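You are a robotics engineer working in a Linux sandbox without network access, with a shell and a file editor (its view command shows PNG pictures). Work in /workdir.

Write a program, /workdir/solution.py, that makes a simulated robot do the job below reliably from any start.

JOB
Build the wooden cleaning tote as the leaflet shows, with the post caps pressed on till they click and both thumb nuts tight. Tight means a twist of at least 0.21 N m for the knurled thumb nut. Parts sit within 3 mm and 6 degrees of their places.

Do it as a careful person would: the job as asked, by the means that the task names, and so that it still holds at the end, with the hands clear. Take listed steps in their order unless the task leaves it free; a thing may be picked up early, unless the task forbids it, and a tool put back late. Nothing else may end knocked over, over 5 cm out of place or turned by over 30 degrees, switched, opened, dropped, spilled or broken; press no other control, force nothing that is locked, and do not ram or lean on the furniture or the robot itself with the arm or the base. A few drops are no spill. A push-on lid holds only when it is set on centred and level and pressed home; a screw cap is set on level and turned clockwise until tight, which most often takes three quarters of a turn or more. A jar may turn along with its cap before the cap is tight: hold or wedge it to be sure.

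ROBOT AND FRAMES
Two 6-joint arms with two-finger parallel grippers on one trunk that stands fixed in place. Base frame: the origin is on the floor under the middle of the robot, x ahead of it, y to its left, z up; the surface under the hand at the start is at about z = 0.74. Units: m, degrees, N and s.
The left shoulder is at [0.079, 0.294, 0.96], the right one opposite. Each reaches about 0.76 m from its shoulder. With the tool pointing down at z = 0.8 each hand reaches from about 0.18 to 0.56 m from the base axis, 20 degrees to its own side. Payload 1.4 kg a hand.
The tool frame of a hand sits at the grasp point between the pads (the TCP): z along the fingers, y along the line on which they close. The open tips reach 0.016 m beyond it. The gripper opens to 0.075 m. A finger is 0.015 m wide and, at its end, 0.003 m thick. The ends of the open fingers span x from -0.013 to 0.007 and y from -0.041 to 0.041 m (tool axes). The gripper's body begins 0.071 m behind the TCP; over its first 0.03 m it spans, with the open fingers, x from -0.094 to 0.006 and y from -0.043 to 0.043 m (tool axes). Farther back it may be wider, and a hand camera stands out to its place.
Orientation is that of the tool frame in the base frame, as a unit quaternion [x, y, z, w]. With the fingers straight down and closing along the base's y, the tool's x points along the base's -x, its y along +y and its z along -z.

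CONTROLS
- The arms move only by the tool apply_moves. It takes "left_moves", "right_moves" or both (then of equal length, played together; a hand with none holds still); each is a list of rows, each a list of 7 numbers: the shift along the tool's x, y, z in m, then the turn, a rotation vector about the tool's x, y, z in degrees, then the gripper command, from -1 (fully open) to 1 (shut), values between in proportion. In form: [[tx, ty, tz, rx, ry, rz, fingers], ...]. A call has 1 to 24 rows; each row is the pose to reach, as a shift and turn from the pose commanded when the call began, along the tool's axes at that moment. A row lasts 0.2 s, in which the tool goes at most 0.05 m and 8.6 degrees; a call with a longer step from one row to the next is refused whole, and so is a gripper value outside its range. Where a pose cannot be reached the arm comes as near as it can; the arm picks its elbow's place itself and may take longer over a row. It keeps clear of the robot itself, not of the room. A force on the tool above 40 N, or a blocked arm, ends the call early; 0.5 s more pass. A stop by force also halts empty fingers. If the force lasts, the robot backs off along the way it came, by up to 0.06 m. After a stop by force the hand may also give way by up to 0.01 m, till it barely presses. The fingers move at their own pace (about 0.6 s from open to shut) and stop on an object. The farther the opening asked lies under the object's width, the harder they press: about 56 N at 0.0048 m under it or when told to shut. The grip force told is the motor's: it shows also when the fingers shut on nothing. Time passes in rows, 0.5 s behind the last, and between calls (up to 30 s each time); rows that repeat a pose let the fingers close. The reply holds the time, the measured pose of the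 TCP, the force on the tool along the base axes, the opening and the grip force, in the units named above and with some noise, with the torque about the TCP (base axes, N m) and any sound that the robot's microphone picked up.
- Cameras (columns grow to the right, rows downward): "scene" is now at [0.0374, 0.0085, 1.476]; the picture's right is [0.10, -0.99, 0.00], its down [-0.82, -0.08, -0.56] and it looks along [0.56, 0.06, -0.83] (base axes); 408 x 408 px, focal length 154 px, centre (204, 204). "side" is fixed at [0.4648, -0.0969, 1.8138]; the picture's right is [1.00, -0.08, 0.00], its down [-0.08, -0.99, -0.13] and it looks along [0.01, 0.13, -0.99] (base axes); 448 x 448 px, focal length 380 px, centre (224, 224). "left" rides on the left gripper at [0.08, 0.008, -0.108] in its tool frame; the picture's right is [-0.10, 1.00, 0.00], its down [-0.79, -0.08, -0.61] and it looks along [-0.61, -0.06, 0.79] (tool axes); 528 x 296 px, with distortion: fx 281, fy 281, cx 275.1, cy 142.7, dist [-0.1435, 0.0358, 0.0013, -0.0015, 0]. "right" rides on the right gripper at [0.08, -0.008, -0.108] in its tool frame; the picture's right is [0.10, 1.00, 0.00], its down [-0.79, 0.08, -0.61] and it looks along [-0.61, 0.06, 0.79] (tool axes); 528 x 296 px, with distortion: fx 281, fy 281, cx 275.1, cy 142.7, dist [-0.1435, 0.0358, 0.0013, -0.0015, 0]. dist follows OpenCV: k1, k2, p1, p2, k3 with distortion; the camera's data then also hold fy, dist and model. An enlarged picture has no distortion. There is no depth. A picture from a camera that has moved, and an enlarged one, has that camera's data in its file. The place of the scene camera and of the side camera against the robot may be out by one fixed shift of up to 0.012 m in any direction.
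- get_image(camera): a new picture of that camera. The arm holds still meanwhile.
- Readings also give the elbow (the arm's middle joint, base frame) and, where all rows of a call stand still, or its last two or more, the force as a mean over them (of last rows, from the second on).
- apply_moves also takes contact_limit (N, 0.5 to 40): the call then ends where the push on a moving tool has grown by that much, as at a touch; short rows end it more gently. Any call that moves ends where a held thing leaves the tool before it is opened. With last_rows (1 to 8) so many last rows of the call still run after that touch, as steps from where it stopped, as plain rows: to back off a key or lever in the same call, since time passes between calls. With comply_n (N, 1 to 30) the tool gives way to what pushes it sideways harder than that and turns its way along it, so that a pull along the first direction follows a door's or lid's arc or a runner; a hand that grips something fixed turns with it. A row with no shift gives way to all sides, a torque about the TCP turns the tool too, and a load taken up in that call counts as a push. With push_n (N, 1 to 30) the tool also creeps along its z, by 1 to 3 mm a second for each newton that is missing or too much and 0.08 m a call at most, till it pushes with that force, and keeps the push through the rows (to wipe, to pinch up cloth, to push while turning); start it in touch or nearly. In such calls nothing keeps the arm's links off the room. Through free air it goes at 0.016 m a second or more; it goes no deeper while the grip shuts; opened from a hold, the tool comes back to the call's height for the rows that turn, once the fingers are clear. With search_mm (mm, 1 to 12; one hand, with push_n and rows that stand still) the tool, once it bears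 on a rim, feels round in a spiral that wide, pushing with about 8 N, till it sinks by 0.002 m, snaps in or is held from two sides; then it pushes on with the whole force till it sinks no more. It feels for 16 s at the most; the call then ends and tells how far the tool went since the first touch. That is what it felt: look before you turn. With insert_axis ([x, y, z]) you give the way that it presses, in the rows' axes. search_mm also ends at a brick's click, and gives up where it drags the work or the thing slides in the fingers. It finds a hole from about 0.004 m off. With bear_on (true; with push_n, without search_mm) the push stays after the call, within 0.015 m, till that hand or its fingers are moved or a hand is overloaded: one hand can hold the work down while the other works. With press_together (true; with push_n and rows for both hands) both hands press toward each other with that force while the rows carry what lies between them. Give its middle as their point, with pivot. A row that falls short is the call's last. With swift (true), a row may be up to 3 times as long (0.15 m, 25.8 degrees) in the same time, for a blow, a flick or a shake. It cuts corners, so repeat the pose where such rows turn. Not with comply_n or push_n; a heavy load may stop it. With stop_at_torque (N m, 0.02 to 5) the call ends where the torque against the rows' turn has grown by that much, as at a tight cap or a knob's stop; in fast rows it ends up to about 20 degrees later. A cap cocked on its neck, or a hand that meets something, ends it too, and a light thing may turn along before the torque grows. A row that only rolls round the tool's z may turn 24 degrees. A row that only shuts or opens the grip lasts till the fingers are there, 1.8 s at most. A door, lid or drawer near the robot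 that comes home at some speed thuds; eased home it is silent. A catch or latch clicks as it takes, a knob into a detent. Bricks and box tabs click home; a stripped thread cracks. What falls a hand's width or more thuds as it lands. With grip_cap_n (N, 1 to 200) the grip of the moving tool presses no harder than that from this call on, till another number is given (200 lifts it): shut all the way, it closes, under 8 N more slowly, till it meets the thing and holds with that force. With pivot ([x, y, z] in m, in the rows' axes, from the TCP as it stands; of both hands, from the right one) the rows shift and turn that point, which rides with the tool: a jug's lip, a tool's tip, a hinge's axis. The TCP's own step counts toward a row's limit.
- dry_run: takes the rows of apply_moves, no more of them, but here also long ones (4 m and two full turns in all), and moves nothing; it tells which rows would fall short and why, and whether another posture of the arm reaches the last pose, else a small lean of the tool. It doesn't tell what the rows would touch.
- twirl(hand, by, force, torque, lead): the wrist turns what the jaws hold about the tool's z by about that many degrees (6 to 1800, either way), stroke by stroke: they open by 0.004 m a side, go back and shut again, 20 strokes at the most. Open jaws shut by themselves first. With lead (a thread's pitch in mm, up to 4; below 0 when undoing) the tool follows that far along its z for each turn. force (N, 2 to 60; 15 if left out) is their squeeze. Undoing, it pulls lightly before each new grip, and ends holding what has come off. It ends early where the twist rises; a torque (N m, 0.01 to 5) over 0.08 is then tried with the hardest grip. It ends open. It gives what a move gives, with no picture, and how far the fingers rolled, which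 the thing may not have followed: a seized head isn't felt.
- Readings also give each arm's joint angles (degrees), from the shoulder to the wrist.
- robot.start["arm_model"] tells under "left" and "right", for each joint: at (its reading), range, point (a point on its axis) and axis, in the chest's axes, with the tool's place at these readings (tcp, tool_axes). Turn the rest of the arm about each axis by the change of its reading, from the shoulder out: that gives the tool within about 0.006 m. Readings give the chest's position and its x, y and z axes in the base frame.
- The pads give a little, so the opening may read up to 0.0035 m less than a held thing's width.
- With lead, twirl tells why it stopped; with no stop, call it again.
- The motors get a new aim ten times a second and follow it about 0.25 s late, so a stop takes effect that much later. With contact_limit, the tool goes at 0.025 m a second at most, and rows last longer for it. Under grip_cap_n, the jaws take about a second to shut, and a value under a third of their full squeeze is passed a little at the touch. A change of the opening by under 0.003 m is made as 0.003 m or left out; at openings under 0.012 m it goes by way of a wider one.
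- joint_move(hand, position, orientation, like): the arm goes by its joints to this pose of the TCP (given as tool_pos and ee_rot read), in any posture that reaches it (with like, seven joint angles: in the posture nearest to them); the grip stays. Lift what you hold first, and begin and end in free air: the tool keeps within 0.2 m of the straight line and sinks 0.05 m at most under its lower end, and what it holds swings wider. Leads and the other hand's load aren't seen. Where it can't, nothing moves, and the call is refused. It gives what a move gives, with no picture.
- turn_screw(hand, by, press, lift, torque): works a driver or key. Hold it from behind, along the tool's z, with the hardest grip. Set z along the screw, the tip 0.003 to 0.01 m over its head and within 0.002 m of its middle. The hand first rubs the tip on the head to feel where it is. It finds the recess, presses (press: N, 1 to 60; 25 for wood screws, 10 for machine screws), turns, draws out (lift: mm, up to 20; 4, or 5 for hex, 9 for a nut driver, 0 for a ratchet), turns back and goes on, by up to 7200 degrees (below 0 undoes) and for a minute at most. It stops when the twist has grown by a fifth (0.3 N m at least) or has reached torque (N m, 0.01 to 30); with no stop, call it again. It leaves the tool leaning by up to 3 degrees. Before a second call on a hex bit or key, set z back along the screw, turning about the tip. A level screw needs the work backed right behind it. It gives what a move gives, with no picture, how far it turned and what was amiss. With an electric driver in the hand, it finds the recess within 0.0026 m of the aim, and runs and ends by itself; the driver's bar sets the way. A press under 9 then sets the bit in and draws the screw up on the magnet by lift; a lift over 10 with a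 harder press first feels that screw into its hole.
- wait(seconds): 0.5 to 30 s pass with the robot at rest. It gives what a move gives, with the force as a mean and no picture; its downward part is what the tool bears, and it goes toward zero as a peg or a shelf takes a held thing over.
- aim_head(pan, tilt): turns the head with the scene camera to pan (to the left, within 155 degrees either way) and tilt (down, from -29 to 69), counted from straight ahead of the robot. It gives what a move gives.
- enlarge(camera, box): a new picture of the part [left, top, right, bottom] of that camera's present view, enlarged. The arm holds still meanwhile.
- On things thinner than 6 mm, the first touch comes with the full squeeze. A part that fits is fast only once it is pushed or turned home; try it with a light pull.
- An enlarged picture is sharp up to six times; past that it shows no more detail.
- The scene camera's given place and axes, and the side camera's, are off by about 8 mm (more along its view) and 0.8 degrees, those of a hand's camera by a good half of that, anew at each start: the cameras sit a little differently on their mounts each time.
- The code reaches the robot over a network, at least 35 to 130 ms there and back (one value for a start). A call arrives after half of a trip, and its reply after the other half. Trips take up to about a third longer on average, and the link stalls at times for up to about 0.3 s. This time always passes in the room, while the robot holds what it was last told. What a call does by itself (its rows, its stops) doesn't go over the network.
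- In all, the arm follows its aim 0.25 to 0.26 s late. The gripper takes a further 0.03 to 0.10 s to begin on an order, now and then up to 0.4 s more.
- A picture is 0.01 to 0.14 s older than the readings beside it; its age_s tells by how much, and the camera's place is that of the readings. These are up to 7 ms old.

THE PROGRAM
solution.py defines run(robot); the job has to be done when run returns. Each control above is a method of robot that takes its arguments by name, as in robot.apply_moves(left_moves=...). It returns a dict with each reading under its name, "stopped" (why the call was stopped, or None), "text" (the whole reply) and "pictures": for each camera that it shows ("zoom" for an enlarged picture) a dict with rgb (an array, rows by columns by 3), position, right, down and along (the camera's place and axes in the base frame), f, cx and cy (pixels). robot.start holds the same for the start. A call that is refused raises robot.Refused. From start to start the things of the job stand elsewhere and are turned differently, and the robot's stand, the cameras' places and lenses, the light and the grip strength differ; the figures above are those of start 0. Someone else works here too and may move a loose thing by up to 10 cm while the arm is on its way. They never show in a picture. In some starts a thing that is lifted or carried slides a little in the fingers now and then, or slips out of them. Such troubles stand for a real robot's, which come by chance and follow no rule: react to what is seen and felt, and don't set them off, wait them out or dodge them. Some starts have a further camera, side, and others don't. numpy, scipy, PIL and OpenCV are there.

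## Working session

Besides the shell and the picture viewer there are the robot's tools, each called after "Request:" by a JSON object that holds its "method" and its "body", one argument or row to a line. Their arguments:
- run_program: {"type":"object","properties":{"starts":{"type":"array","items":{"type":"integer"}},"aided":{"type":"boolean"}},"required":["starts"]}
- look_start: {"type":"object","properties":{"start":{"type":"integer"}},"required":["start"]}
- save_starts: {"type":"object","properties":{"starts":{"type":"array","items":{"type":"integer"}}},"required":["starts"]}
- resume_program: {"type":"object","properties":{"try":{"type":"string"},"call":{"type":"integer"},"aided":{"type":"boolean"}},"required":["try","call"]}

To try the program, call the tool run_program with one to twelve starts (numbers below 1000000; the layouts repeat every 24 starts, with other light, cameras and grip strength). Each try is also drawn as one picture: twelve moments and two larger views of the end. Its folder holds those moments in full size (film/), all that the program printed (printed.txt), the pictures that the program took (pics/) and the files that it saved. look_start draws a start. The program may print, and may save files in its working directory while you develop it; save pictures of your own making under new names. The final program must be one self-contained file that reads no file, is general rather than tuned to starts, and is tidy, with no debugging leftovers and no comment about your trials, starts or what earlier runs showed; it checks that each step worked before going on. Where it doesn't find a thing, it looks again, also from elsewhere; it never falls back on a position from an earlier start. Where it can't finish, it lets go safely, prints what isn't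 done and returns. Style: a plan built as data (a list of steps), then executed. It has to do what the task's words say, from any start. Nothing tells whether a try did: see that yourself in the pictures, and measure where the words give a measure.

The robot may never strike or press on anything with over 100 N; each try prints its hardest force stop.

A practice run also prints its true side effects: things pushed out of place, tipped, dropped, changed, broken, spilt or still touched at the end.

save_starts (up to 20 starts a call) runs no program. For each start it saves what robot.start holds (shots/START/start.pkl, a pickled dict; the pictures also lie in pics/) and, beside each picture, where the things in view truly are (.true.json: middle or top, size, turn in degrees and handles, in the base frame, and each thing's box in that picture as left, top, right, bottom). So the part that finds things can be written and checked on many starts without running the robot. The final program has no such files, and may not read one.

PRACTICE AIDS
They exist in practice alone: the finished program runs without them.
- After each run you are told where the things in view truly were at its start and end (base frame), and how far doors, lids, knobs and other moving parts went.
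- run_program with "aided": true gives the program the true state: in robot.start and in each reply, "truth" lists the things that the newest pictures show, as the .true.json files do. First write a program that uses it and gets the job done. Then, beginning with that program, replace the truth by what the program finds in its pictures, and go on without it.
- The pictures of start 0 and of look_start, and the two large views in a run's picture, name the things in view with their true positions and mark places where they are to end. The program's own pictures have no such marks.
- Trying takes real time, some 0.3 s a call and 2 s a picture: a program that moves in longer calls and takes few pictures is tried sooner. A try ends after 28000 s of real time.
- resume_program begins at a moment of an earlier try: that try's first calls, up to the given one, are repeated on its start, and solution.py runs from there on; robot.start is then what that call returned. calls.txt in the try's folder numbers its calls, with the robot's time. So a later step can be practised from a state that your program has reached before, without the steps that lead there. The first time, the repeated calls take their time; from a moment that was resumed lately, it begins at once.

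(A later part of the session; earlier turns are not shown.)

```bash
cd /workdir && cat src/50_arm* src/20_shapes*
```

```text
# --------------------------------------------------------------------- arm

FULL_GAP = 0.075
PARKED = np.array([85, -3, 108, 75, 0, 0]) * DEG
FAST, STEADY, GENTLE = 0.15, 0.06, 0.025


class Arm:
    """Moves one arm and takes its pictures.  Poses are true ones unless they are called read or commanded."""

    def __init__(self, robot, world, side):
        self.robot, self.world, self.side = robot, world, side
        self.reply = robot.start
        self.command = self.read()
        self.opening = self.gap()
        self.parked = self.snapped = False
        self.tool = Tool(world.belief, side, backward(side, self.command))
        self.mount = inverse(self.command) @ camera_pose(robot.start["pictures"][side])
        self.camera = Camera(world.belief, self.tool, self.mount, spread((3, 3, 5.5), 0.3))

    def read(self):
        turned = Rotation.from_quat(self.reply[self.side + "_ee_rot"]).as_matrix()
        return pose(self.reply[self.side + "_tool_pos"], turned)

    def gap(self):
        return self.reply[self.side + "_finger_gap"]

    def twist(self):
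        """The torque about the vertical that resists a clockwise turn."""
        return self.reply[self.side + "_torque"][2]

    def load(self):
        return next(iter(self.world.children(self.tool)), None)

    def holds(self, width):
        return self.opening == 0 and abs(self.gap() - width) < min(4 * MM, 0.6 * width)

    def space(self, gap=None, but=()):
        return Space(self.world, self.tool, self.gap() if gap is None else gap, self.load(), but)

    def aim(self, T):
        """What is read when the tool truly is at T."""
        q = backward(self.side, T)
        if not np.isfinite(q).all():
            raise OutOfReach("a place is out of reach")
        return forward(self.side, self.tool.as_read(q))

    def note(self, reply):
        self.reply, self.parked = reply, False
        self.snapped |= any(line.startswith("heard") and ("snap" in line or "click" in line)
                            for line in reply["text"].splitlines())
        q = backward(self.side, self.read())
        if np.isfinite(q).all():
            self.tool.moved(q)

    def send(self, commands, torque=None):
        """Plays a row for each commanded pose, and more rows where a step is too long for one.

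        With a torque, the rows end where the twist has grown by that much; the result tells whether they did.
        """
        fingers = float(np.clip(1 - 2 * self.opening / FULL_GAP, -1, 1))
        options, poses = {"stop_at_torque": torque} if torque else {}, []
        for A, B in zip([self.command, *commands], commands):
            step = to_twist(inverse(A) @ B)
            count = 1 + int(max(norm(step[:3]) / 0.04, norm(step[3:]) / (7.6 * DEG)))
            poses += [between(A, B, (k + 1) / count) for k in range(count)]
        for first in range(0, len(poses), 24):
            batch = poses[first:first + 24]
            twists = [to_twist(inverse(self.command) @ T) for T in batch]
            rows = [[*map(float, v[:3]), *map(float, v[3:] / DEG), fingers] for v in twists]
            self.note(self.robot.apply_moves(**{self.side + "_moves": rows}, **options))
            stop, short = self.reply["stopped"], "out of reach" in self.reply["text"]
            self.command = self.read() if stop or short else batch[-1]
            if stop and torque and "torque" in stop:
                return True
            if stop:
                raise (Trouble if "left the tool" in stop else Blocked)("the arm was " + stop)
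            if short:
                raise OutOfReach("the arm is at the end of its reach")
        return False

    def follow(self, commands, speed):
        """Leads the command through some poses, at one speed in m/s or one for each, starting and ending gently."""
        commands = [self.command, *commands]
        legs = np.array([to_twist(inverse(A) @ B) for A, B in zip(commands, commands[1:])])
        lengths = np.maximum(norm(legs[:, :3]), 0.25 * norm(legs[:, 3:])) + 1e-9
        marks = np.r_[0, np.cumsum(lengths / speed)]
        count = int(np.ceil(marks[-1] / 0.2)) + 2 * (lengths.sum() > 0.02)
        pace = np.minimum(np.minimum(np.arange(count) + 1, count - np.arange(count)), 3)
        places = np.interp(np.cumsum(pace) / pace.sum() * marks[-1], marks, np.arange(len(marks)))
        self.send([between(commands[k], commands[k + 1], t - k) for t in places for k in [min(int(t), len(legs) - 1)]])

    def keep_up(self, most):
        """Takes the push off and gives up if the hand trails its command by more than friction explains."""
        if norm(self.command[:3, 3] - self.read()[:3, 3] - 3 * MM * UP) > most:
            self.follow([self.read()], STEADY)
            raise Trouble("something holds the hand back")

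    def swing(self, q):
        """Goes round all that is known to a posture, the slower the less room there is."""
        space = self.space(max(self.gap(), self.opening))
        route = space.route(self.tool.true(self.tool.q), q)
        postures = np.linspace(route[:-1], route[1:], 11, axis=1)[:, 1:].reshape(-1, 6)
        self.command = self.read()
        self.follow(forward(self.side, self.tool.as_read(postures)), np.clip(4.5 * space.room(postures)[0], STEADY, FAST))
        self.keep_up(0.03)

    def travel(self, T):
        self.swing(self.tool.true(backward(self.side, self.aim(T))))

    def park(self):
        if not self.parked:
            self.swing(PARKED * (SIDES[self.side], 1, 1, 1, 1, 1))
            self.parked = True

    def glide(self, T, speed=STEADY):
        """Goes straight to T, by as much as the tool is away from it."""
        start = self.tool.world()
        self.command = self.read()
        self.follow([self.aim(between(start, T, share)) for share in (0.25, 0.5, 0.75, 1)], speed)

    def rise(self, height, speed=STEADY):
        """Goes straight up, as far as the arm reaches and no nearer to anything overhead."""
        poses, space = raised(self.tool.world(), np.linspace(0, height, 12)), self.space()
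        room = space.room(backward(self.side, poses))[0]
        blocked = np.isinf(space.reach(poses)) | ((room < 4 * MM) & (room < np.maximum.accumulate(room) - 4 * MM))
        with suppress(OutOfReach):
            self.glide(poses[blocked[1:].argmax() if blocked[1:].any() else -1], speed)

    def miss(self, T, points):
        """How far points that ride with the tool are from where they would be with the tool at T."""
        return apply(self.tool.world(), points) - apply(T, points)

    def settle(self, T, points, across, height, tries=6):
        """Works against sag and friction until the points are within the given distances of their places."""
        for _ in range(tries):
            miss = self.miss(T, points)
            if norm(miss[:, :2]).max() < across and np.abs(miss[:, 2]).max() < height:
                return True
            with suppress(OutOfReach):
                self.send([self.command @ from_twist(0.75 * to_twist(inverse(self.read()) @ self.aim(T)))])
            self.keep_up(0.022)
        return False

    def grip(self, opening):
        self.opening = opening
        self.send([self.command])

    def snap(self, box=None):
        if box is None:
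            data = self.robot.get_image(camera=self.side)["pictures"][self.side]
        else:
            data = self.robot.enlarge(camera=self.side, box=[int(v) for v in box])["pictures"]["zoom"]
        self.tool.moved(backward(self.side, camera_pose(data) @ inverse(self.mount)))
        return Picture(data, self.camera)

    def look(self, around=None, radius=0.0):
        """A picture with the hand masked out, enlarged around a point if one is given."""
        box = None
        if around is not None:
            lens = self.robot.start["pictures"][self.side]
            point = apply(inverse(self.camera.world()), around)
            size = np.array(lens["rgb"].shape[1::-1])
            half = size * np.clip(lens["f"] * radius / point[2] / size[1], 0.1, 0.5)
            middle = np.clip(point[:2] / point[2] * lens["f"] + (lens["cx"], lens["cy"]), half, size - half)
            box = np.r_[middle - half, middle + half]
        picture = self.snap(box)
        tips = np.vstack([FINGER_BACK[:3], FINGER_FRONT[:4]])
        roots = np.vstack([FINGER_BACK[2:], FINGER_FRONT[3:], FINGER_ROOT, [(7, 0, -13)]])
        body = np.array([(x, y, z) for x, z in ((-60, -25), (-40, -100)) for y in (-100, 100)])
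        for points in finger_points(tips, self.gap()) + finger_points(roots, self.gap()) + [body]:
            picture.cover(apply(inverse(self.camera.T), points * MM))
        return picture

    def find_fingers(self):
        """Learns where the camera sits on the hand."""
        for opening, box in ((0.008, (140, 80, 410, 230)), (0.037, (140, 80, 410, 230)), (FULL_GAP, None)):
            self.grip(opening)
            picture = self.snap(box)
            match = Fit(picture, fingers_shape(self.gap()), *self.world.belief.relative(self.tool, self.camera)[:2]).best()
            if match and match.score > 0.6:
                self.world.belief.update(self.tool, self.camera, match)


# ------------------------------------------------------------------ shapes

class Shape:
    """Edges to look for, and the boxes and tubes that hide them.  Sizes are given in mm."""

    def __init__(self, core=(), swell=0.0):
        """Core holds points that show the colour; swell is how much thicker along y the shape may seem."""
        self.core, self.swell = np.reshape(core, (-1, 3)) * MM, swell * MM
        self.points, self.tangents = np.zeros((0, 3)), np.zeros((0, 3))
        self.boxes, self.tubes = np.zeros((0, 2, 3)), np.zeros((0, 5))

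    def path(self, corners, closed=False):
        corners = np.array(corners, float)
        for a, b in zip(corners, np.roll(corners, -1, 0) if closed else corners[1:]):
            length = norm(b - a)
            n = max(1, round(length))
            self.points = np.vstack([self.points, (a + np.outer(np.arange(n) + 0.5, b - a) / n) * MM])
            self.tangents = np.vstack([self.tangents, np.tile((b - a) / length, (n, 1))])

    def level(self, outline, *heights):
        for z in heights:
            self.path([(x, y, z) for x, y in outline], closed=True)

    def ring(self, r, *heights, at=(0, 0)):
        t = np.linspace(0, 2 * np.pi, round(6 * r) + 6, endpoint=False)
        self.level(np.c_[np.cos(t), np.sin(t)] * r * (1 + t[1] ** 2 / 8) + at, *heights)

    def solid(self, x, y, z):
        self.boxes = np.vstack([self.boxes, [np.sort([x, y, z]).T * MM]])

    def block(self, x, y, z):
        outline = [(x[0], y[0]), (x[1], y[0]), (x[1], y[1]), (x[0], y[1])]
        self.level(outline, *z)
        for corner in outline:
            self.path([(*corner, h) for h in z])
        self.solid(x, y, z)

    def tube(self, r, z, at=(0, 0)):
        self.tubes = np.vstack([self.tubes, np.array([*at, r, *z]) * MM])

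    def plate(self, x, y, r, z):
        """A board with round corners."""
        t = np.linspace(0, np.pi / 2, 7)
        signs = ((1, 1), (-1, 1), (-1, -1), (1, -1))
        self.level([(i * (x - r) + r * np.cos(a + k * np.pi / 2), j * (y - r) + r * np.sin(a + k * np.pi / 2))
                    for k, (i, j) in enumerate(signs) for a in t], *z)
        self.solid((r - x, x - r), (-y, y), z)
        self.solid((-x, x), (r - y, y - r), z)

    def post(self, z, at=(0, 0)):
        half = 11.8
        quarter = np.array([(7, 3), (half, 3), (half, half), (3, half), (3, 7)])
        outline = np.vstack([quarter @ np.linalg.matrix_power([[0, 1], [-1, 0]], k) for k in range(4)])
        self.level(outline + at, *z)
        for corner in outline[np.abs(outline).max(1) == half] + at:
            self.path([(*corner, h) for h in z])
        self.solid(np.add((-7, 7), at[0]), np.add((-7, 7), at[1]), z)
        for i, j in itertools.product((1, -1), repeat=2):
            self.solid(np.array((3, half)) * i + at[0], np.array((3, half)) * j + at[1], z)

    def include(self, other, T):
        """Adds another shape, which may be turned by right angles about z."""
        self.points = np.vstack([self.points, apply(T, other.points)])
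        self.tangents = np.vstack([self.tangents, other.tangents @ T[:3, :3].T])
        self.boxes = np.vstack([self.boxes, np.sort(apply(T, other.boxes), 1)])
        self.tubes = np.vstack([self.tubes, other.tubes + np.r_[T[:2, 3], 0, T[2, 3], T[2, 3]]])

    def bounds(self):
        across = self.tubes[:, 2:3] * (1, 1, 0)
        corners = np.vstack([self.boxes.reshape(-1, 3), self.tubes[:, [0, 1, 3]] - across,
                             self.tubes[:, [0, 1, 4]] + across])
        return corners.min(0), corners.max(0)

    def corners(self):
        return np.array(list(itertools.product(*np.transpose(self.bounds()))))

    def ball(self):
        """The middle and the radius of a ball around the shape."""
        low, high = self.bounds()
        return (low + high) / 2, norm(high - low) / 2

    def distance(self, points):
        """How far each point is from the solids; negative within them."""
        beyond = [np.maximum(low - points, points - high) for low, high in self.boxes]
        beyond += [np.c_[norm(points[:, :2] - (x, y)) - r, np.maximum(z0 - points[:, 2], points[:, 2] - z1)]
                   for x, y, r, z0, z1 in self.tubes]
        return np.min([norm(np.maximum(b, 0)) + np.minimum(b.max(1), 0) for b in beyond], 0)

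    def edges(self, eye):
        """Points and tangents of the edges, with the outlines of tubes as seen from eye."""
        points, tangents = [self.points], [self.tangents]
        for x, y, r, z0, z1 in self.tubes:
            towards = np.arctan2(eye[1] - y, eye[0] - x)
            aside = np.arccos(r / max(r, np.hypot(eye[1] - y, eye[0] - x)))
            z = np.arange(z0 + MM / 2, z1, MM)
            for a in (towards - aside, towards + aside):
                points.append(np.stack(np.broadcast_arrays(x + r * np.cos(a), y + r * np.sin(a), z), 1))
                tangents.append(np.tile(UP, (len(z), 1)))
        return np.vstack(points), np.vstack(tangents)

    def hides(self, points, eye, grown=-0.1 * MM):
        """Which of the points cannot be seen from eye."""
        ray = eye - points
        ray[np.abs(ray) < 1e-9] = 1e-9
        a = (self.boxes[:, None, 0] - grown - points) / ray
        b = (self.boxes[:, None, 1] + grown - points) / ray
        enter, leave = [np.minimum(a, b).max(2)], [np.maximum(a, b).min(2)]
        flat = (ray[:, :2] ** 2).sum(1)
        for x, y, r, z0, z1 in self.tubes:
            off = points[:, :2] - (x, y)
            mid = -(off * ray[:, :2]).sum(1) / flat
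            half = np.sqrt(np.maximum(mid ** 2 - ((off ** 2).sum(1) - (r + grown) ** 2) / flat, 0))
            a, b = (z0 - grown - points[:, 2]) / ray[:, 2], (z1 + grown - points[:, 2]) / ray[:, 2]
            enter.append(np.maximum(mid - half, np.minimum(a, b)))
            leave.append(np.minimum(mid + half, np.maximum(a, b)))
        enter, leave = np.vstack(enter), np.vstack(leave)
        return ((leave > np.maximum(enter, 0)) & (enter < 1)).any(0)


CORNERS = [(i * 110, j * 55) for i in (1, -1) for j in (1, -1)]
MIDDLES = [(0, 55), (0, -55)]


def base_shape():
    s = Shape([(x, y, 15) for x in (-80, -40, 40, 80) for y in (-60, -20, 20, 60)])
    s.plate(131.75, 76.75, 7.8, (2, 15))
    for at in CORNERS:
        s.level(np.array([(13, 13), (-13, 13), (-13, -13), (13, -13)]) + at, 15)
        s.tube(2.9, (15, 95.5), at)
    for at in MIDDLES:
        s.post((15, 89.7), at)
        s.tube(6, (89.7, 165.1), at)
        s.tube(3.8, (165.1, 190.2), at)
        s.ring(6, 89.7, 165.1, at=at)
        s.ring(3.7, 190.2, at=at)
    return s


def post_shape():
    s = Shape([(0, 0, z) for z in range(-35, 40, 7)])
    s.post((-39.8, 39.8))
    s.ring(4, -39.8, 39.8)
    return s


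def panel_shape():
    s = Shape([(x, 0, 36) for x in range(-44, 45, 8)] + [(x, 0, z) for x in (-30, 0, 30) for z in (-20, 10)], 0.5)
    s.block((-47.5, 47.5), (-2, 2), (-37, 37))
    # Seen edge on, the short edges alone tell where a panel ends; so they count several times.
    for x, z, _ in itertools.product((-47.5, 47.5), (-37, 37), range(5)):
        s.path([(x, -1.5, z), (x, 1.5, z)])
    return s


def cap_shape():
    s = Shape(list(itertools.product((-6, 0, 6), (-6, 0, 6), (0,))))
    s.tube(14, (-11, -0.6))
    s.tube(12, (-0.6, 7.3))
    s.solid((-6, 6), (-6, 6), (7.3, 10.5))
    s.ring(14, -11, -0.6)
    s.ring(12, 7.3)
    return s


def nut_shape():
    s = Shape(list(itertools.product((-8, 8), (-8, 0, 8), (0, 5))))
    s.tube(13.9, (-3.6, 7.5))
    s.tube(9, (-7.5, -3.6))
    s.ring(14, -3.6, 7.5)
    s.ring(9, -7.5)
    s.ring(4.4, -7.5, 7.5)
    return s


def bar_shape():
    s = Shape([(x, y, 0) for x in (-66, -42, -20, 0, 20, 42, 66) for y in (-6, 6)])
    s.plate(73.9, 12.9, 7.7, (-7, 6.7))
    for x in (-55, 55):
        s.ring(4.7, -7, 6.7, at=(x, 0))
    return s


RACK_SLOTS = np.arange(-3, 4) * 34
RACK_SEATS = [shift(0, y * MM, 43 * MM) for y in RACK_SLOTS]


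def rack_shape():
    s = Shape()
    s.block((-40, 40), (-122, 122), (0, 6))
    for y, side in itertools.product(RACK_SLOTS, (1, -1)):
        s.block((-36, 36), (y + side * 3, y + side * 11), (6, 26))
    return s


def leaflet_shape():
    s = Shape()
    s.path([(0, -210, 1), (0, 210, 1), (0, 210, 305), (0, -210, 305)], closed=True)
    s.solid((0, 40), (-210, 210), (0, 305))
    return s


def box_shape(x, y, z):
    s = Shape()
    s.solid(x, y, z)
    return s


def body_shape():
    """The stand, the shoulders and the head's mast, with the distance that the robot itself keeps from them."""
    s = box_shape((-90, 166), (-435, 435), (793, 865))
    s.tube(58, (860, 1020), (60, 300))
    s.tube(58, (860, 1020), (60, -300))
    s.tube(45, (860, 1500))
    return s


def stand_shape():
    s = box_shape((-80, 162), (-430, 430), (798, 860))
    s.path([(162, -350, 860), (162, 350, 860)])
    return s


BODY, STAND = body_shape(), stand_shape()
UNSEEN = box_shape((250, 750), (-400, 400), (740, 930))


FINGER_BACK = np.array([(6.85, 0, 14.4), (7, 2.7, 15.6), (7.25, 7.67, -12.7), (7.3, 21.1, -44.9)])
FINGER_FRONT = np.array([(6.85, 0, 14.4), (-3.3, 0, 14.4), (-15.9, 0, 1.35), (-22.7, 0.5, -6.1), (-38, 1.5, -23.15)])
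FINGER_ROOT = np.array([(20, 0, -68), (20, 24, -68), (-60, 0, -50), (-60, 24, -60)])


def finger_points(points, gap):
    """The same points on both fingers, in mm."""
    return [(points + (0, gap / MM / 2, 0)) * (1, side, 1) for side in (1, -1)]


def fingers_shape(gap):
    s = Shape()
    for outline in finger_points(FINGER_BACK, gap) + finger_points(FINGER_FRONT, gap):
        s.path(outline)
    return s
```

```bash
cd /workdir && cat src/60_choose*
```

```text
# ----------------------------------------------------------------- choices

def hold(tilt, pad, lowest):
    """The tool's pose on a part: a point (x, z) of the pads on the part's axis, the fingertips at a height."""
    T = pointing(np.zeros(3), 0, tilt * DEG) @ shift(-pad[0] * MM, 0, -pad[1] * MM)
    tips = apply(T, np.array([(7, 0, 16), (-4, 0, 15)]) * MM)
    return raised(T, lowest * MM - tips[:, 2].min())


def turns(count):
    return turn("z", np.arange(count) * 2 * np.pi / count)


def tilt_cost(holds):
    return (np.arccos(np.clip(-holds[:, 2, 2], -1, 1)) / (30 * DEG)) ** 2


class Handling:
    """How a kind of part is taken and put in.  Sizes are given in mm.

    The first `exact` holds serve for assembly, the rest for moving it about.  Entry is the height
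    over its seat at which it meets its opening, release the greatest at which it may be let go.
    """

    def __init__(self, width, opening, lift, entry, release, symmetry, two_sided, holds, exact):
        self.width, self.opening, self.lift, self.entry, self.release = np.array(
            [width, opening, lift, entry, release]) * MM
        self.turns = turns(symmetry)
        self.alike = np.concatenate([self.turns, self.turns @ turn("x", np.pi)]) if two_sided else self.turns
        self.holds, self.exact = np.array(holds), exact


TILTS = (0, 15, -15, 30, -28, 42)
# Tilts, and places along a panel from which the hand's camera still sees its lower corner.
PANEL_HOLDS = ((0, -8), (15, -16), (30, -25), (-15, 0), (-30, 0))
HANDLING = {
    "post": Handling(24, 46, 50, 87, 8, 4, True, [hold(t, (-3, 2), 12) for t in (0, 15, 30, -15)]
                     + [hold(t, (1, 9), 16) for t in (45, 60, -30, -45)], 4),
    "panel": Handling(4, 24, 85, 75, 52, 2, False,
                      [shift(x * MM) @ hold(t, (-3, 2), 13) for t, x in PANEL_HOLDS], 5),
    "cap": Handling(28, 50, 45, 7, 7, 24, False, [hold(t, (0, 9), -8) for t in TILTS], 2),
    "nut": Handling(28, 50, 45, 9.5, 8, 24, False, [hold(t, (0, 9), -3) for t in TILTS], 2),
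    "bar": Handling(26, 48, 45, 25, 8, 2, True,
                    [shift(x) @ hold(t, (0, 9), -4.5) for x in (0, -0.04, 0.04, -0.06) for t in TILTS], 3),
}
PILLAR_OPENING, RAIL_OPENING = 0.04, 0.029
STROKE_STEP, SHORTEST_STROKE = 7.5 * DEG, 6
DEAD_END = 12
# Turns of the tool about its pads, for parts that it cannot meet squarely; they turn along as the fingers shut.
SKEWS = np.array([shift(z=9 * MM) @ turn("x", a * DEG) @ turn("z", b * DEG) @ shift(z=-9 * MM)
                  for a in (0, -13, 13) for b in (0, -13, 13)])

# A place for a part in the frame of a fixture; ways_in are alternative lists of offsets that lead to above it.
Seat = namedtuple("Seat", "name kind colour T ways_in fixture", defaults=([[np.eye(4)]], "base"))
# A way to carry a part: its grasp (the tool in the part's frame) and the hold that this amounts to.
Carry = namedtuple("Carry", "cost arm thing grasp hold")
NO_CARRY = Carry(np.inf, None, None, None, None)
# A way to move a fixture: its grasp, the poses that it passes, and the loose parts in its way.
Haul = namedtuple("Haul", "cost arm grasp path blockers")


def outline(shape, T):
    """Points round the area that a shape covers, seen from above; T may be a stack of poses."""
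    (x0, y0, _), (x1, y1, _) = shape.bounds()
    corners = np.array([(x0, y0, 0), (x1, y0, 0), (x1, y1, 0), (x0, y1, 0)])
    return apply(T, np.linspace(corners, np.roll(corners, -1, 0), 8, endpoint=False).reshape(-1, 3))[..., :2]


class Ground:
    """A map of the distance to the nearest of some convex areas, and to the table's edge if that is given."""

    CORNER, CELL = np.array([0.0, -0.8]), 2 * MM

    def __init__(self, areas, table_edges=None):
        free = np.ones((800, 450), np.uint8)
        if table_edges is not None:
            places = np.stack(np.meshgrid(np.arange(450), np.arange(800)), -1) * self.CELL + self.CORNER
            free[(places @ table_edges[:, :2].T + table_edges[:, 2]).max(-1) > 0.02] = 0
        for points in areas:
            cv2.fillConvexPoly(free, cv2.convexHull(self.cells(points.reshape(-1, 2))), 0)
        self.distances = cv2.distanceTransform(free, cv2.DIST_L2, 5) * self.CELL

    def cells(self, points):
        return np.round((points - self.CORNER) / self.CELL).astype(np.int32)

    def clearance(self, points):
        """The least distance over the last but one axis of the points."""
        cells = np.clip(self.cells(points), 0, (449, 799))
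        return self.distances[cells[..., 1], cells[..., 0]].min(-1)


def grid(xs, ys, yaws):
    """Poses on the table, by place and heading."""
    x, y = np.meshgrid(xs, ys)
    return shift(x.reshape(-1, 1), y.reshape(-1, 1)) @ turn("z", np.asarray(yaws))


class Planner:
    """Chooses arms, grasps and places by the effort that they take.

    Areas in `reserved` are kept free, and grasps in `setbacks` have failed before.
    """

    def __init__(self, world, arms):
        self.world, self.arms = world, arms
        self.reserved, self.setbacks = [], []

    @contextmanager
    def keeping_free(self, area):
        self.reserved.append(area)
        try:
            yield
        finally:
            self.reserved.pop()

    def qualms(self, side, T):
        """A cost for each earlier failure of an arm at about these tool poses."""
        return sum(1.5 * (norm(T[..., :3, 3] - U[:3, 3]) < 0.012) * ((T * U)[..., :3, :3].sum((-1, -2)) > 2.85)
                   for failed, U in self.setbacks if failed == side)

    def loose(self, kind=None, colour=None):
        """The known parts that are still to be put in; one whose colour has not been seen may have any."""
        return [t for t in self.world.things if t.kind in HANDLING and t.known() and t.parent is not self.world.base
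                and kind in (None, t.kind) and (colour is None or t.colour in (None, colour))]

    def strewn(self):
        return [part for part in self.loose() if part.parent is self.world.table]

    def picks(self, arm, thing, skews=SKEWS[:1], where=None, but=(), extra=()):
        """For each hold the least effort of taking a part, and the grasp for that.

        The part may be thought elsewhere, some things away, and extra (shape, pose) obstacles there.
        """
        way, where = HANDLING[thing.kind], self.world.squared(thing) if where is None else where
        T = where @ way.alike[:, None] @ way.holds[:, None, None] @ skews
        square = np.broadcast_to((np.abs(T[..., :1, 2, 1]) < 0.12) & (T[..., :1, 2, 2] < -0.4), T.shape[:3])
        tips = apply(T, np.vstack(finger_points(FINGER_BACK[1:2], way.opening)) * MM)[..., 2].min(-1)
        T = raised(T, np.maximum(self.world.table.world()[2, 3] + 2.2 * MM - tips, 0))
        space = Space(self.world, arm.tool, way.opening, but=[thing, *but])
        space.obstacles += extra
        cost = np.full(square.shape, np.inf)
        cost[square] = space.effort(T[square], np.array([0, 0.2, 0.5, 1]) * way.lift)
        cost = (cost + self.qualms(arm.side, T) + 12 * norm(skews[:, :3, :3] - np.eye(3)).sum(1)).reshape(len(T), -1)
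        best = T.reshape(len(T), -1, 4, 4)[np.arange(len(T)), cost.argmin(1)]
        return cost.min(1) + tilt_cost(way.holds) + 15 * np.abs(way.holds[:, 0, 3]), inverse(where) @ best

    def easiest_pick(self, part, **supposing):
        options = [Carry(cost, arm, part, grasp, None) for arm in self.arms
                   for cost, grasp in zip(*self.picks(arm, part, SKEWS, **supposing))]
        return min(options, key=lambda carry: carry.cost)

    def hemmed_in(self, seats):
        """The parts that would be hard to get at beside the finished tote."""
        base, parts = self.world.base, self.strewn()
        tote = [(KINDS[seat.kind].shape, base.world() @ seat.T) for seat in seats]
        near = [part for part in parts if norm(part.world()[:2, 3] - base.world()[:2, 3]) < 0.33]
        return [part for part in near if self.easiest_pick(part, but=parts, extra=tote).cost
                > 0.7 + self.easiest_pick(part, but=[*parts, base, *self.world.children(base)]).cost]

    def hindrance(self, part):
        """The thing that has to make way for a part to be taken, and the area that the hand needs."""
        base, place = self.world.base, part.world()[:2, 3]
        near = sorted((t for t in self.strewn() if t is not part and norm(t.world()[:2, 3] - place) < 0.2),
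                      key=lambda t: norm(t.world()[:2, 3] - place))
        tote = [base, *self.world.children(base)]
        for groups in ([[t] for t in near], [near, tote], [near + tote]):
            options = [(self.easiest_pick(part, but=group), group[0]) for group in groups if group]
            carry, thing = min(options, key=lambda option: option[0].cost, default=(NO_CARRY, None))
            if np.isfinite(carry.cost):
                space = carry.arm.space(HANDLING[part.kind].opening)
                centres = space.centres(backward(carry.arm.side, part.world() @ carry.grasp))
                return thing, centres[centres[:, 2] < TABLE_Z + 0.2, :2]
        raise Trouble(f"a {part.kind} is out of reach")

    def placings(self, arm, seat, holds, part=None):
        """For each hold the least effort of putting a part in its seat, and the turn in the seat for that."""
        way = HANDLING[seat.kind]
        place, grasps = self.world.fixture(seat).world() @ seat.T, way.turns[None] @ holds[:, None]
        space, top = Space(self.world, arm.tool, way.width + 0.016, but=[part]), way.entry + 0.025
        cost = np.maximum(space.effort(place @ grasps, np.linspace(way.release, top, 4), 0.012),
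                          np.min([space.reach(place @ offsets[0] @ grasps, [top]) for offsets in seat.ways_in], 0) / 2)
        cost += np.minimum(space.effort(place @ grasps, [8 * MM], 0.012), 1)
        return cost.min(1), way.turns[cost.argmin(1)]

    def seat_costs(self, arm, seat):
        way = HANDLING[seat.kind]
        return np.r_[self.placings(arm, seat, way.holds[:way.exact])[0], np.full(len(way.holds) - way.exact, np.inf)]

    def carry(self, seat, parts):
        """The easiest way to bring one of some parts straight to a seat."""
        found = [NO_CARRY]
        for arm in self.arms:
            placing = self.seat_costs(arm, seat)
            for thing in parts if np.isfinite(placing).any() else ():
                picking, grasps = self.picks(arm, thing)
                k = np.argmin(picking + placing)
                found.append(Carry(picking[k] + placing[k], arm, thing, grasps[k], HANDLING[seat.kind].holds[k]))
        return min(found, key=lambda carry: carry.cost)

    def spots(self, thing):
        """Free poses on the table for a part, by place and by twelve headings, and a cost for their lack of room."""
        others = [footprint(t) for t in self.world.things if t.known() and t is not thing and t.kind != "stand"
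                  and not isinstance(t.parent, Tool)]
        ground = Ground(others + self.reserved, self.world.table_edges)
        T = grid(np.arange(0.27, 0.59, 0.02), np.arange(-0.56, 0.57, 0.025), np.arange(12) * 30 * DEG)
        room = ground.clearance(outline(thing.shape, T))
        cost = np.where(room > 0.022, 2 * np.maximum(1 - room / 0.06, 0) ** 2, np.inf)
        some = np.isfinite(cost).any(1)
        return self.world.table.world() @ T[some] @ KINDS[thing.kind].rests[0].T, cost[some]

    def ferry(self, thing, seat=None, held=None):
        """A way to set a part upright on a free spot from which it can go on to a seat, and that spot."""
        way = HANDLING[thing.kind]
        spots, spot_costs = self.spots(thing)
        onward, later, options = np.full(spot_costs.shape, np.inf), {}, []
        for arm in self.arms:
            space = arm.space(way.opening, [thing])
            reach = np.array([space.reach(spots @ T, (0, way.lift)) for T in way.holds])
            later[arm] = self.seat_costs(arm, seat) if seat else np.where(np.arange(len(reach)) < way.exact, 0, np.inf)
            onward = np.minimum(onward, (reach + (later[arm] + tilt_cost(way.holds))[:, None, None]).min(0))
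            if held is None:
                options += [(Carry(cost, arm, thing, grasp, T), costs) for cost, grasp, T, costs
                            in zip(*self.picks(arm, thing, SKEWS), way.holds, reach) if np.isfinite(cost)]
            elif held is arm:
                T = inverse(thing.T)
                options.append((Carry(0, arm, thing, T, T), space.reach(spots @ T, (0, way.lift))))
        step = max(1, 12 // len(way.turns))
        onward = np.minimum(np.min([np.roll(onward, k, 1) for k in range(0, 12, step)], 0), DEAD_END)
        spot_costs = spot_costs + 2 * norm(spots[..., :2, 3] - thing.world()[:2, 3])
        guesses = np.array([carry.cost + costs + spot_costs + onward for carry, costs in options] + [spot_costs + np.inf])
        best, best_spot = NO_CARRY, None
        for _ in range(40):
            k, *at = np.unravel_index(guesses.argmin(), guesses.shape)
            if guesses.min() >= best.cost - 0.2:
                break
            carry, spot = options[k][0], spots[tuple(at)]
            space = Space(self.world, carry.arm.tool, way.opening, but=[thing])
            setting = space.effort((spot @ carry.hold)[None], (0, way.lift / 2, way.lift))[0]
            going_on = min(DEAD_END, *((self.picks(arm, thing, where=spot)[0] + later[arm]).min() for arm in self.arms))
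            cost = carry.cost + spot_costs[tuple(at)] + setting + going_on
            if cost < best.cost:
                best, best_spot = carry._replace(cost=cost), spot
            around = norm(spots[:, 0, :2, 3] - spot[:2, 3]) < 0.04
            guesses[:, around] += min(max(going_on - onward[tuple(at)], 0), 1)
            guesses[k, around, at[1]] += 1
        return best, best_spot

    def supply(self, seat, parts):
        """The easiest way to get one of some parts to a seat: a carry, and a spot if it goes by way of one."""
        options = [(self.carry(seat, parts), None)]
        if options[0][0].cost > 2 and seat.kind != "panel":
            options += [self.ferry(part, seat) for part in parts]
        return min(options, key=lambda option: option[0].cost + 0.8 * (option[1] is not None))

    def haul(self, fixture, goal, grasps, opening, handle=None):
        """The easiest way to move the base or the rack along the table to a goal."""
        world, start = self.world, fixture.world()
        path = np.array([between(start, goal, share) for share in np.linspace(0, 1, 9)])
        fixed = [t for t in world.things if t.known() and t.kind in ("base", "rack", "leaflet") and t is not fixture]
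        swept = outline(fixture.shape, path)
        room = Ground([footprint(t) for t in fixed]).clearance(swept)
        if room.min() < min(0.02, room[0] - 3 * MM, room[-1] - 3 * MM) or room[1:].min() <= 0:
            return Haul(np.inf, None, None, path, [])
        lane = Ground([swept[k:k + 2] for k in range(8)])
        blockers = [t for t in self.strewn() if lane.clearance(footprint(t)) < 0.018]
        found = []
        for arm in self.arms:
            space = arm.space(opening, [handle])
            cost = np.max([space.reach(T @ grasps, (0, 0.04)) for T in path[::2]], 0) + tilt_cost(grasps)
            cost += self.qualms(arm.side, start @ grasps)
            easy = np.argsort(cost)[:12]
            cost = cost[easy] + space.effort(start @ grasps[easy], (0, 0.02, 0.04, 0.06), 0.01)
            found.append(Haul(cost.min() / 2 + 1.5 * len(blockers), arm, grasps[easy[cost.argmin()]], path, blockers))
        return min(found, key=lambda haul: haul.cost)

    def best_haul(self, fixture, goals, costs, *how):
        """Tries the goals from the cheapest on, while a better sum may still come."""
        best = Haul(np.inf, None, None, None, [])
        for k in np.argsort(costs)[:150]:
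            if costs[k] >= best.cost:
                break
            haul = self.haul(fixture, goals[k], *how)
            if haul.cost + costs[k] < best.cost:
                best = haul._replace(cost=haul.cost + costs[k])
        if best.arm is None:
            raise Trouble(f"there is no way to move the {fixture.kind}")
        return best

    def reach_costs(self, arm, kind, poses, heights):
        """The least strain of holding a part at each of some poses, in any hold that serves for assembly."""
        way, space = HANDLING[kind], arm.space()
        holds = way.holds[:way.exact]
        return np.min([space.reach(poses[:, None] @ way.turns[::1 + len(way.turns) // 20] @ T, heights).min(1) + cost
                       for T, cost in zip(holds, tilt_cost(holds))], 0)

    def work_costs(self, poses, seats):
        """How hard it is to fill the seats with the base at each of some poses."""
        total = np.zeros(len(poses))
        for seat in reversed(seats):
            ok, way, costs = np.isfinite(total), HANDLING[seat.kind], []
            parts = np.array([t.world() for t in self.loose(seat.kind, seat.colour)]).reshape(-1, 4, 4)
            for arm in self.arms:
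                away = np.isinf(self.reach_costs(arm, seat.kind, parts, (0,))).mean() if len(parts) else 0
                fetching = (np.inf if away > 0.8 else 8 * away) if seat.kind == "panel" else away
                costs.append(fetching + self.reach_costs(arm, seat.kind, poses[ok] @ seat.T, (0, way.entry + 0.03)))
            total[ok] += np.min(costs, 0)
        return total

    def base_haul(self, seats):
        """How to bring the base to where the arms can work on it; None if it stands well."""
        world, start = self.world, self.world.base.world()
        goals = world.table.world() @ grid(np.arange(0.32, 0.5, 0.015), np.arange(-0.22, 0.23, 0.02),
                                           heading(start) + np.arange(-90, 91, 15) * DEG).reshape(-1, 4, 4)
        fixed = [footprint(t) for t in world.things if t.known() and t.kind in ("rack", "leaflet")]
        room = Ground(fixed + self.reserved, world.table_edges).clearance(outline(world.base.shape, goals))
        goals, room = goals[room > 0.022], room[room > 0.022]
        costs = self.work_costs(goals, seats) + 3 * np.maximum(1 - room / 0.05, 0) ** 2
        costs += 3 * norm(goals[:, :2, 3] - start[:2, 3]) + 0.5 * np.abs(wrap(heading(goals) - heading(start)))
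        grasps = np.concatenate([shift(x * MM, y * MM) @ turns(12) @ hold(tilt, (-3, 2), 124)
                                 for x, y in MIDDLES for tilt in (0, 15, 30, 45, 60)])
        haul = self.best_haul(world.base, goals, costs, grasps, PILLAR_OPENING)
        in_the_way = Ground(self.reserved[1:]).clearance(outline(world.base.shape, start)) < 0.015
        return haul if in_the_way or haul.cost + 1 < self.work_costs(start[None], seats)[0] else None

    def rack_haul(self):
        """How to move the rack by one of its panels; None if all of them are within reach."""
        rack, way = self.world.rack, HANDLING["panel"]
        panels, start = self.world.children(rack), rack.world()
        moves = grid(np.arange(-0.2, 0.06, 0.0125), np.arange(-0.08, 0.081, 0.02), np.arange(-10, 11, 10) * DEG)
        goals = (shift(*start[:3, 3]) @ moves @ pose(rot=start[:3, :3])).reshape(-1, 4, 4)
        goals = np.concatenate([start[None], goals])
        costs = np.min([np.max([self.reach_costs(arm, "panel", goals @ panel.seat, (0, way.lift + 0.01))
                                for panel in panels], 0) for arm in self.arms], 0)
        nearest = np.min([(goals @ panel.seat)[:, 0, 3] for panel in panels], 0)
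        costs += 150 * np.maximum(0.238 - nearest, 0)
        if costs[0] < 2:
            return None, None
        room = Ground([], self.world.table_edges).clearance(np.clip(outline(rack.shape, goals), (0.27, -1), (0.58, 1)))
        costs = np.where(room > 0.015, costs + 12 * norm(goals[:, :2, 3] - start[:2, 3]), np.inf)
        costs += 3 * np.abs(wrap(heading(goals) - heading(start)))
        handle = min(panels, key=lambda panel: abs(panel.world()[0, 3] - 0.29))
        grasps = (handle.T @ way.turns[:, None] @ way.holds).reshape(-1, 4, 4)
        return self.best_haul(rack, goals, costs, grasps, way.opening, handle), handle

    def rack_return(self, home):
        """How to push the empty rack back to where it stood, by a pair of its rails."""
        steps = np.arange(-2, 3) * 0.0125
        moves = grid(steps, steps, np.arange(-8, 9, 8) * DEG).reshape(-1, 4, 4)
        costs = 100 * norm(moves[:, :2, 3]) + 3 * np.abs(heading(moves))
        goals = shift(*home[:3, 3]) @ moves @ pose(rot=home[:3, :3])
        grasps = np.concatenate([shift(0, y * MM) @ turns(2) @ hold(tilt, (0, 9), 15)
                                 for y in RACK_SLOTS for tilt in TILTS[:5]])
        return self.best_haul(self.world.rack, goals, costs, grasps, RAIL_OPENING)

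    def stroke(self, arm, seat, hold):
        """The longest run of clockwise turns about a nut's seat that an arm can make with a hold."""
        base, way, offsets = self.world.base, HANDLING["nut"], turns(round(2 * np.pi / STROKE_STEP))[::-1]
        T = base.world() @ seat.T @ offsets @ hold
        space = Space(self.world, arm.tool, way.opening, but=[base, arm.load(), *self.world.children(base)])
        easy, open_above = space.effort(T, (0, way.entry)) < 1.5, space.effort(T, [way.entry + 0.025]) < 3
        spans = [np.roll(easy, -k).argmin() * open_above[k] for k in range(len(T))]
        return np.roll(offsets, -np.argmax(spans), 0)[:max(spans)]

    def views(self, arm, point):
        """Tool poses from which the hand's camera sees a point, with their effort."""
        T = np.concatenate([pointing(point, np.arange(24) * 15 * DEG, tilt * DEG)
                            @ shift(distance * np.sin(angle) - 0.08, 0, 0.108 - distance * np.cos(angle))
                            for tilt in (-20, 0, 15, 30) for distance in (0.27, 0.34) for angle in (0.35, 0.55)])
        cost = arm.space(FULL_GAP).effort(T, wanted=0.06) + 20 * np.maximum(TABLE_Z + 0.16 - T[:, 2, 3], 0)
        back = inverse(self.world.stand.world())
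        cost[STAND.hides((back @ T @ arm.mount)[:, :3, 3], apply(back, point), 0.01)] = np.inf
        return T[cost < 2.5], cost[cost < 2.5]
```

```bash
cd /workdir && cat sm.sh sh.sh && ./sm.sh 025 14 2>&1 | cut -c1-220 | head -120
```

```text
#!/bin/bash
# summary of a run: sm.sh NNN
for d in /workdir/runs/$1_start*; do echo "== ${d##*/} $(grep END $d/out.txt | tail -1)"; grep "PRINT\|CRASH\|left the tool\|heard: [^s]" $d/out.txt | grep -v "REPLY.*torque grew" | cut -c1-130 | sed 's/  */ /g' | awk '{k=$0; sub(/^[^]]*\]/,"",k); if(k!=p) print; p=k}' | head -${2:-14}; done
#!/bin/bash
# sh.sh RUN START pattern before after [nth]
f=/workdir/runs/$1_start$2/out.txt; n=$(grep -n "$3" $f | sed -n "${6:-1}p" | cut -d: -f1); sed -n "$((n-$4>0?n-$4:1)),$((n+$5))p" $f | sed 's/  */ /g; s/ M \[.*//; s/ tilt 0$//; s/\[ /[/g; s/ ([0-9.]*)$//' | cut -c1-150
== 025_start18 [1197 1893] END real 2024 cpu 243
[ 431 661] PRINT put in the white side panel 2: something holds the hand back
[ 496 754] PRINT put in the white side panel 3: the panel stands otherwise than was thought
[ 614 921] PRINT put in the blue end panel 2: the panel stands otherwise than was thought
[ 722 1076] PRINT put in the post cap 3: something has been moved
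[1169 1858] PRINT put the rack back: something holds the hand back
[1197 1893] PRINT The tote is built.
== 025_start19 [1124 1811] END real 1989 cpu 241
[1124 1811] PRINT The tote is built.
== 025_start20 [1121 1762] END real 1960 cpu 227
[ 115 200] PRINT put in the corner post 1: the post stands otherwise than was thought
[ 163 276] PRINT put in the corner post 2: the post stands otherwise than was thought
[ 245 388] PRINT put in the corner post 4: the post stands otherwise than was thought
[1121 1762] PRINT The tote is built.
== 025_start21 [ 819 1287] END real 1386 cpu 206
[ 74 131] PRINT draw the rack within reach: the rack does not come along
[ 739 1134] PRINT put in the post cap 4: the cap cannot be made out
[ 742 1140] PRINT put in the post cap 4: something has been moved
[ 764 1171] PRINT put in the post cap 4: the cap cannot be made out in the fingers
[ 801 1255] PRINT put away the held part: the cap cannot be made out in the fingers
[ 806 1264] PRINT set down the held part: the cap cannot be made out in the fingers
[ 819 1287] PRINT Not done: put in the post cap 4; put in the handle bar; screw on the thumb nut 1; screw on the thumb nut 2; put 
== 025_start22 [ 517  822] END real 884 cpu 154
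[ 298 465] PRINT put in the yellow divider: the panel is not yellow
[ 299 469] PRINT put in the yellow divider: no yellow divider is to be seen
[ 418 638] PRINT put in the white side panel 3: the panel is not white
[ 461 700] PRINT put in the white side panel 4: the panel is not white
[ 465 707] PRINT put in the white side panel 4: the panel cannot be made out
[ 517 822] PRINT Not done: put in the white side panel 4; put in the blue end panel 1; put in the blue end panel 2; put in the po
== 025_start23 [1055 1683] END real 1847 cpu 230
[1055 1683] PRINT The tote is built.
```

```bash
cd /workdir && cat src/40_space*
```

```text
# -------------------------------------------------------------- free space

def balls(radius, *points):
    return np.array([(*p, radius) for p in points], float)


FINGER_BALLS = np.vstack([
    balls(1.5, (5.5, 1.5, 14.5), (-2, 1.5, 13.5), (-8, 1.5, 7.5), (-14, 1.5, 1)),
    balls(2.5, (4.5, 2.5, 6), (-3, 2.5, 3)),
    balls(3.5, (3.5, 3.5, -3), (-7, 3.5, -5), (-18, 3.5, -7)),
    balls(5, (2, 5, -15), (-11, 5, -16), (-25, 5, -17)),
    balls(8, (0, 8, -30), (-17, 8, -30), (-34, 8, -30)),
    balls(11, (0, 11, -47), (-22, 11, -47), (-46, 11, -47), (8, 11, -60), (-18, 11, -66), (-42, 11, -66),
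          (-66, 11, -72), (-86, 11, -74))])
HAND_BALLS = np.vstack([
    balls(15, *itertools.product((-81, -56, -32, -7), (-30, 0, 30), (-86,))),
    balls(40, (-44, 0, -125), (-44, 0, -166)),
    balls(10, (12, 0, -124), (30, 0, -124), (48, 0, -123), (66, 0, -123))])
WRIST_BALLS = balls(38, (-45, 0, 74)) * MM
FOREARM_BALLS = balls(45, (0, 0, 0), (-60, 0, 70), (-60, 0, 130), (-60, 0, 190), (-60, 0, 245)) * MM


def filling(shape, T):
    """Balls that fill the box around a small part at pose T."""
    low, high = shape.bounds()
    radius = (high - low).min() / 2
    axes = [np.linspace(a + radius, b - radius, 1 + round((b - a - 2 * radius) / 0.016)) for a, b in zip(low, high)]
    centres = apply(T, np.array(list(itertools.product(*axes))))
    return np.c_[centres, np.full(len(centres), radius * 1.1)]


class Space:
    """The room that an arm has with a given opening and load, among the known things but those named."""

    FAR = 0.04

    def __init__(self, world, tool, gap, load=None, but=()):
        self.tool, self.side, self.table_z = tool, tool.side, world.table.world()[2, 3]
        self.obstacles = [(thing.shape, thing.world()) for thing in world.things
                          if thing.known() and thing is not load and thing not in but]
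        if not world.base.known():
            self.obstacles.append((UNSEEN, np.eye(4)))
        fingers = [np.c_[points, FINGER_BALLS[:, 3]] for points in finger_points(FINGER_BALLS[:, :3], gap)]
        hand = np.vstack([*fingers, HAND_BALLS, balls(21, (88, 8 * SIDES[self.side], -119))]) * MM
        carried = filling(load.shape, load.T) if load else np.zeros((0, 4))
        self.parts = ((6, np.vstack([carried, hand])), (3, WRIST_BALLS), (2, FOREARM_BALLS))
        self.radii = np.concatenate([part[:, 3] for _, part in self.parts])
        self.may_touch = (self.radii < 4 * MM) | (np.arange(len(self.radii)) < len(carried))

    def centres(self, q):
        frames = chain(self.side, q)
        return np.concatenate([apply(frames[k], part[:, :3]) for k, part in self.parts], -2)

    def room(self, q):
        """For each posture the least distance to anything (negative out of reach) and the height over the table."""
        read = self.tool.as_read(q)
        ok = ((read > JOINT_LOW - 8 * DEG) & (read < JOINT_HIGH + 2 * DEG)).all(-1)
        room, height = np.full(ok.shape, -1.0), np.zeros(ok.shape)
        centres = self.centres(q[ok])
        radii = np.broadcast_to(self.radii, centres.shape[:2])
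        heights = centres[..., 2] - radii - self.table_z
        gaps = np.where(self.may_touch & (heights > 0), self.FAR, np.minimum(heights, self.FAR))
        for shape, T, points in [(*thing, centres) for thing in self.obstacles] + [(BODY, np.eye(4), self.centres(read[ok]))]:
            corners = apply(T, shape.corners())
            near = heights + self.table_z < corners[:, 2].max() + self.FAR
            near[near] = (np.abs(points[near] - corners.mean(0)) - radii[near][:, None]
                          < np.ptp(corners, axis=0) / 2 + self.FAR).all(1)
            if near.any():
                gaps[near] = np.minimum(gaps[near], shape.distance(apply(inverse(T), points[near])) - radii[near])
        room[ok], height[ok] = gaps.min(1), heights.min(1)
        return room, height

    def reach(self, T, heights=(0,)):
        """The strain of holding the tool at poses T, each raised by each of the heights."""
        return np.max([strain(self.tool.as_read(backward(self.side, raised(T, h)))) for h in heights], 0)

    def effort(self, T, heights=(0,), wanted=0.015):
        """The same, plus a cost for having less room than wanted; infinite where the arm does not fit."""
        cost = self.reach(T, heights)
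        ok = np.isfinite(cost)
        if ok.any():
            room = self.room(backward(self.side, np.array([raised(T[ok], h) for h in heights])))[0].min(0)
            cost[ok] += np.where(room > wanted / 10, 3 * np.maximum(1 - room / wanted, 0) ** 2, np.inf)
        return cost

    def route(self, start, goal, wanted=0.03):
        """Four postures from start to goal; the way between them keeps the wanted distance wherever it can."""
        ends = np.array([start, goal])
        (end_room, end_height), end_places = self.room(ends), forward(self.side, ends)[:, :3, 3]
        least = min(wanted / 2.5, end_room.min() - 1.5 * MM)

        def costs(routes):
            t = np.linspace(0, 1, count)[:, None]
            q = routes[:, :-1, None] * (1 - t) + routes[:, 1:, None] * t
            places = forward(self.side, q)[..., :3, 3]
            steps = norm(np.diff(places, axis=2)) + 0.05 * norm(np.diff(q, axis=2))
            room, height = (value[..., 1:] for value in self.room(q))
            needed = (end_room - 3 * MM + 0.2 * norm(places[..., 1:, None, :] - end_places)).min(-1)
            lack = np.maximum(np.minimum(needed, 0.9 * wanted) - room, 0).max((1, 2))
            burden = 30 * np.maximum(1 - room / wanted, 0) ** 2 + 10 * np.maximum(1 - height / 0.11, 0) ** 2
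            burden = (steps * burden).sum((1, 2))
            blocked = ((room < least) | (height < min(0, end_height.min() - MM))).any((1, 2))
            return np.c_[steps.sum((1, 2)) + burden + 300 * lack + 1000 * blocked, burden, lack]

        best = start + np.outer(np.linspace(0, 1, 4), goal - start)
        count = int(np.clip(norm(goal - start) / (5 * DEG), 8, 22))
        lowest, burden, lack = costs(best[None])[0]
        for k, scale in enumerate((1, 0.6, 0.3, 0.6) * 6):
            if lowest < 1000 and lack < k * 0.3 * MM + 1e-6 and (burden < 0.15 or k >= 4):
                break
            routes = np.repeat(best[None], 16, 0)
            routes[:, 1:3] += RANDOM.normal((0, -6, -4, 0, 0, 0), (12, 12, 12, 12, 4, 12), (16, 2, 6)) * DEG * scale
            routes[:, 1:3] = np.clip(routes[:, 1:3], JOINT_LOW + JOINT_SPARE, JOINT_HIGH - JOINT_SPARE)
            found = costs(routes)
            if found[:, 0].min() < lowest:
                best, (lowest, burden, lack) = routes[found[:, 0].argmin()], found[found[:, 0].argmin()]
        if lowest >= 1000:
            raise Trouble("there is no free way for the arm")
        return best
```

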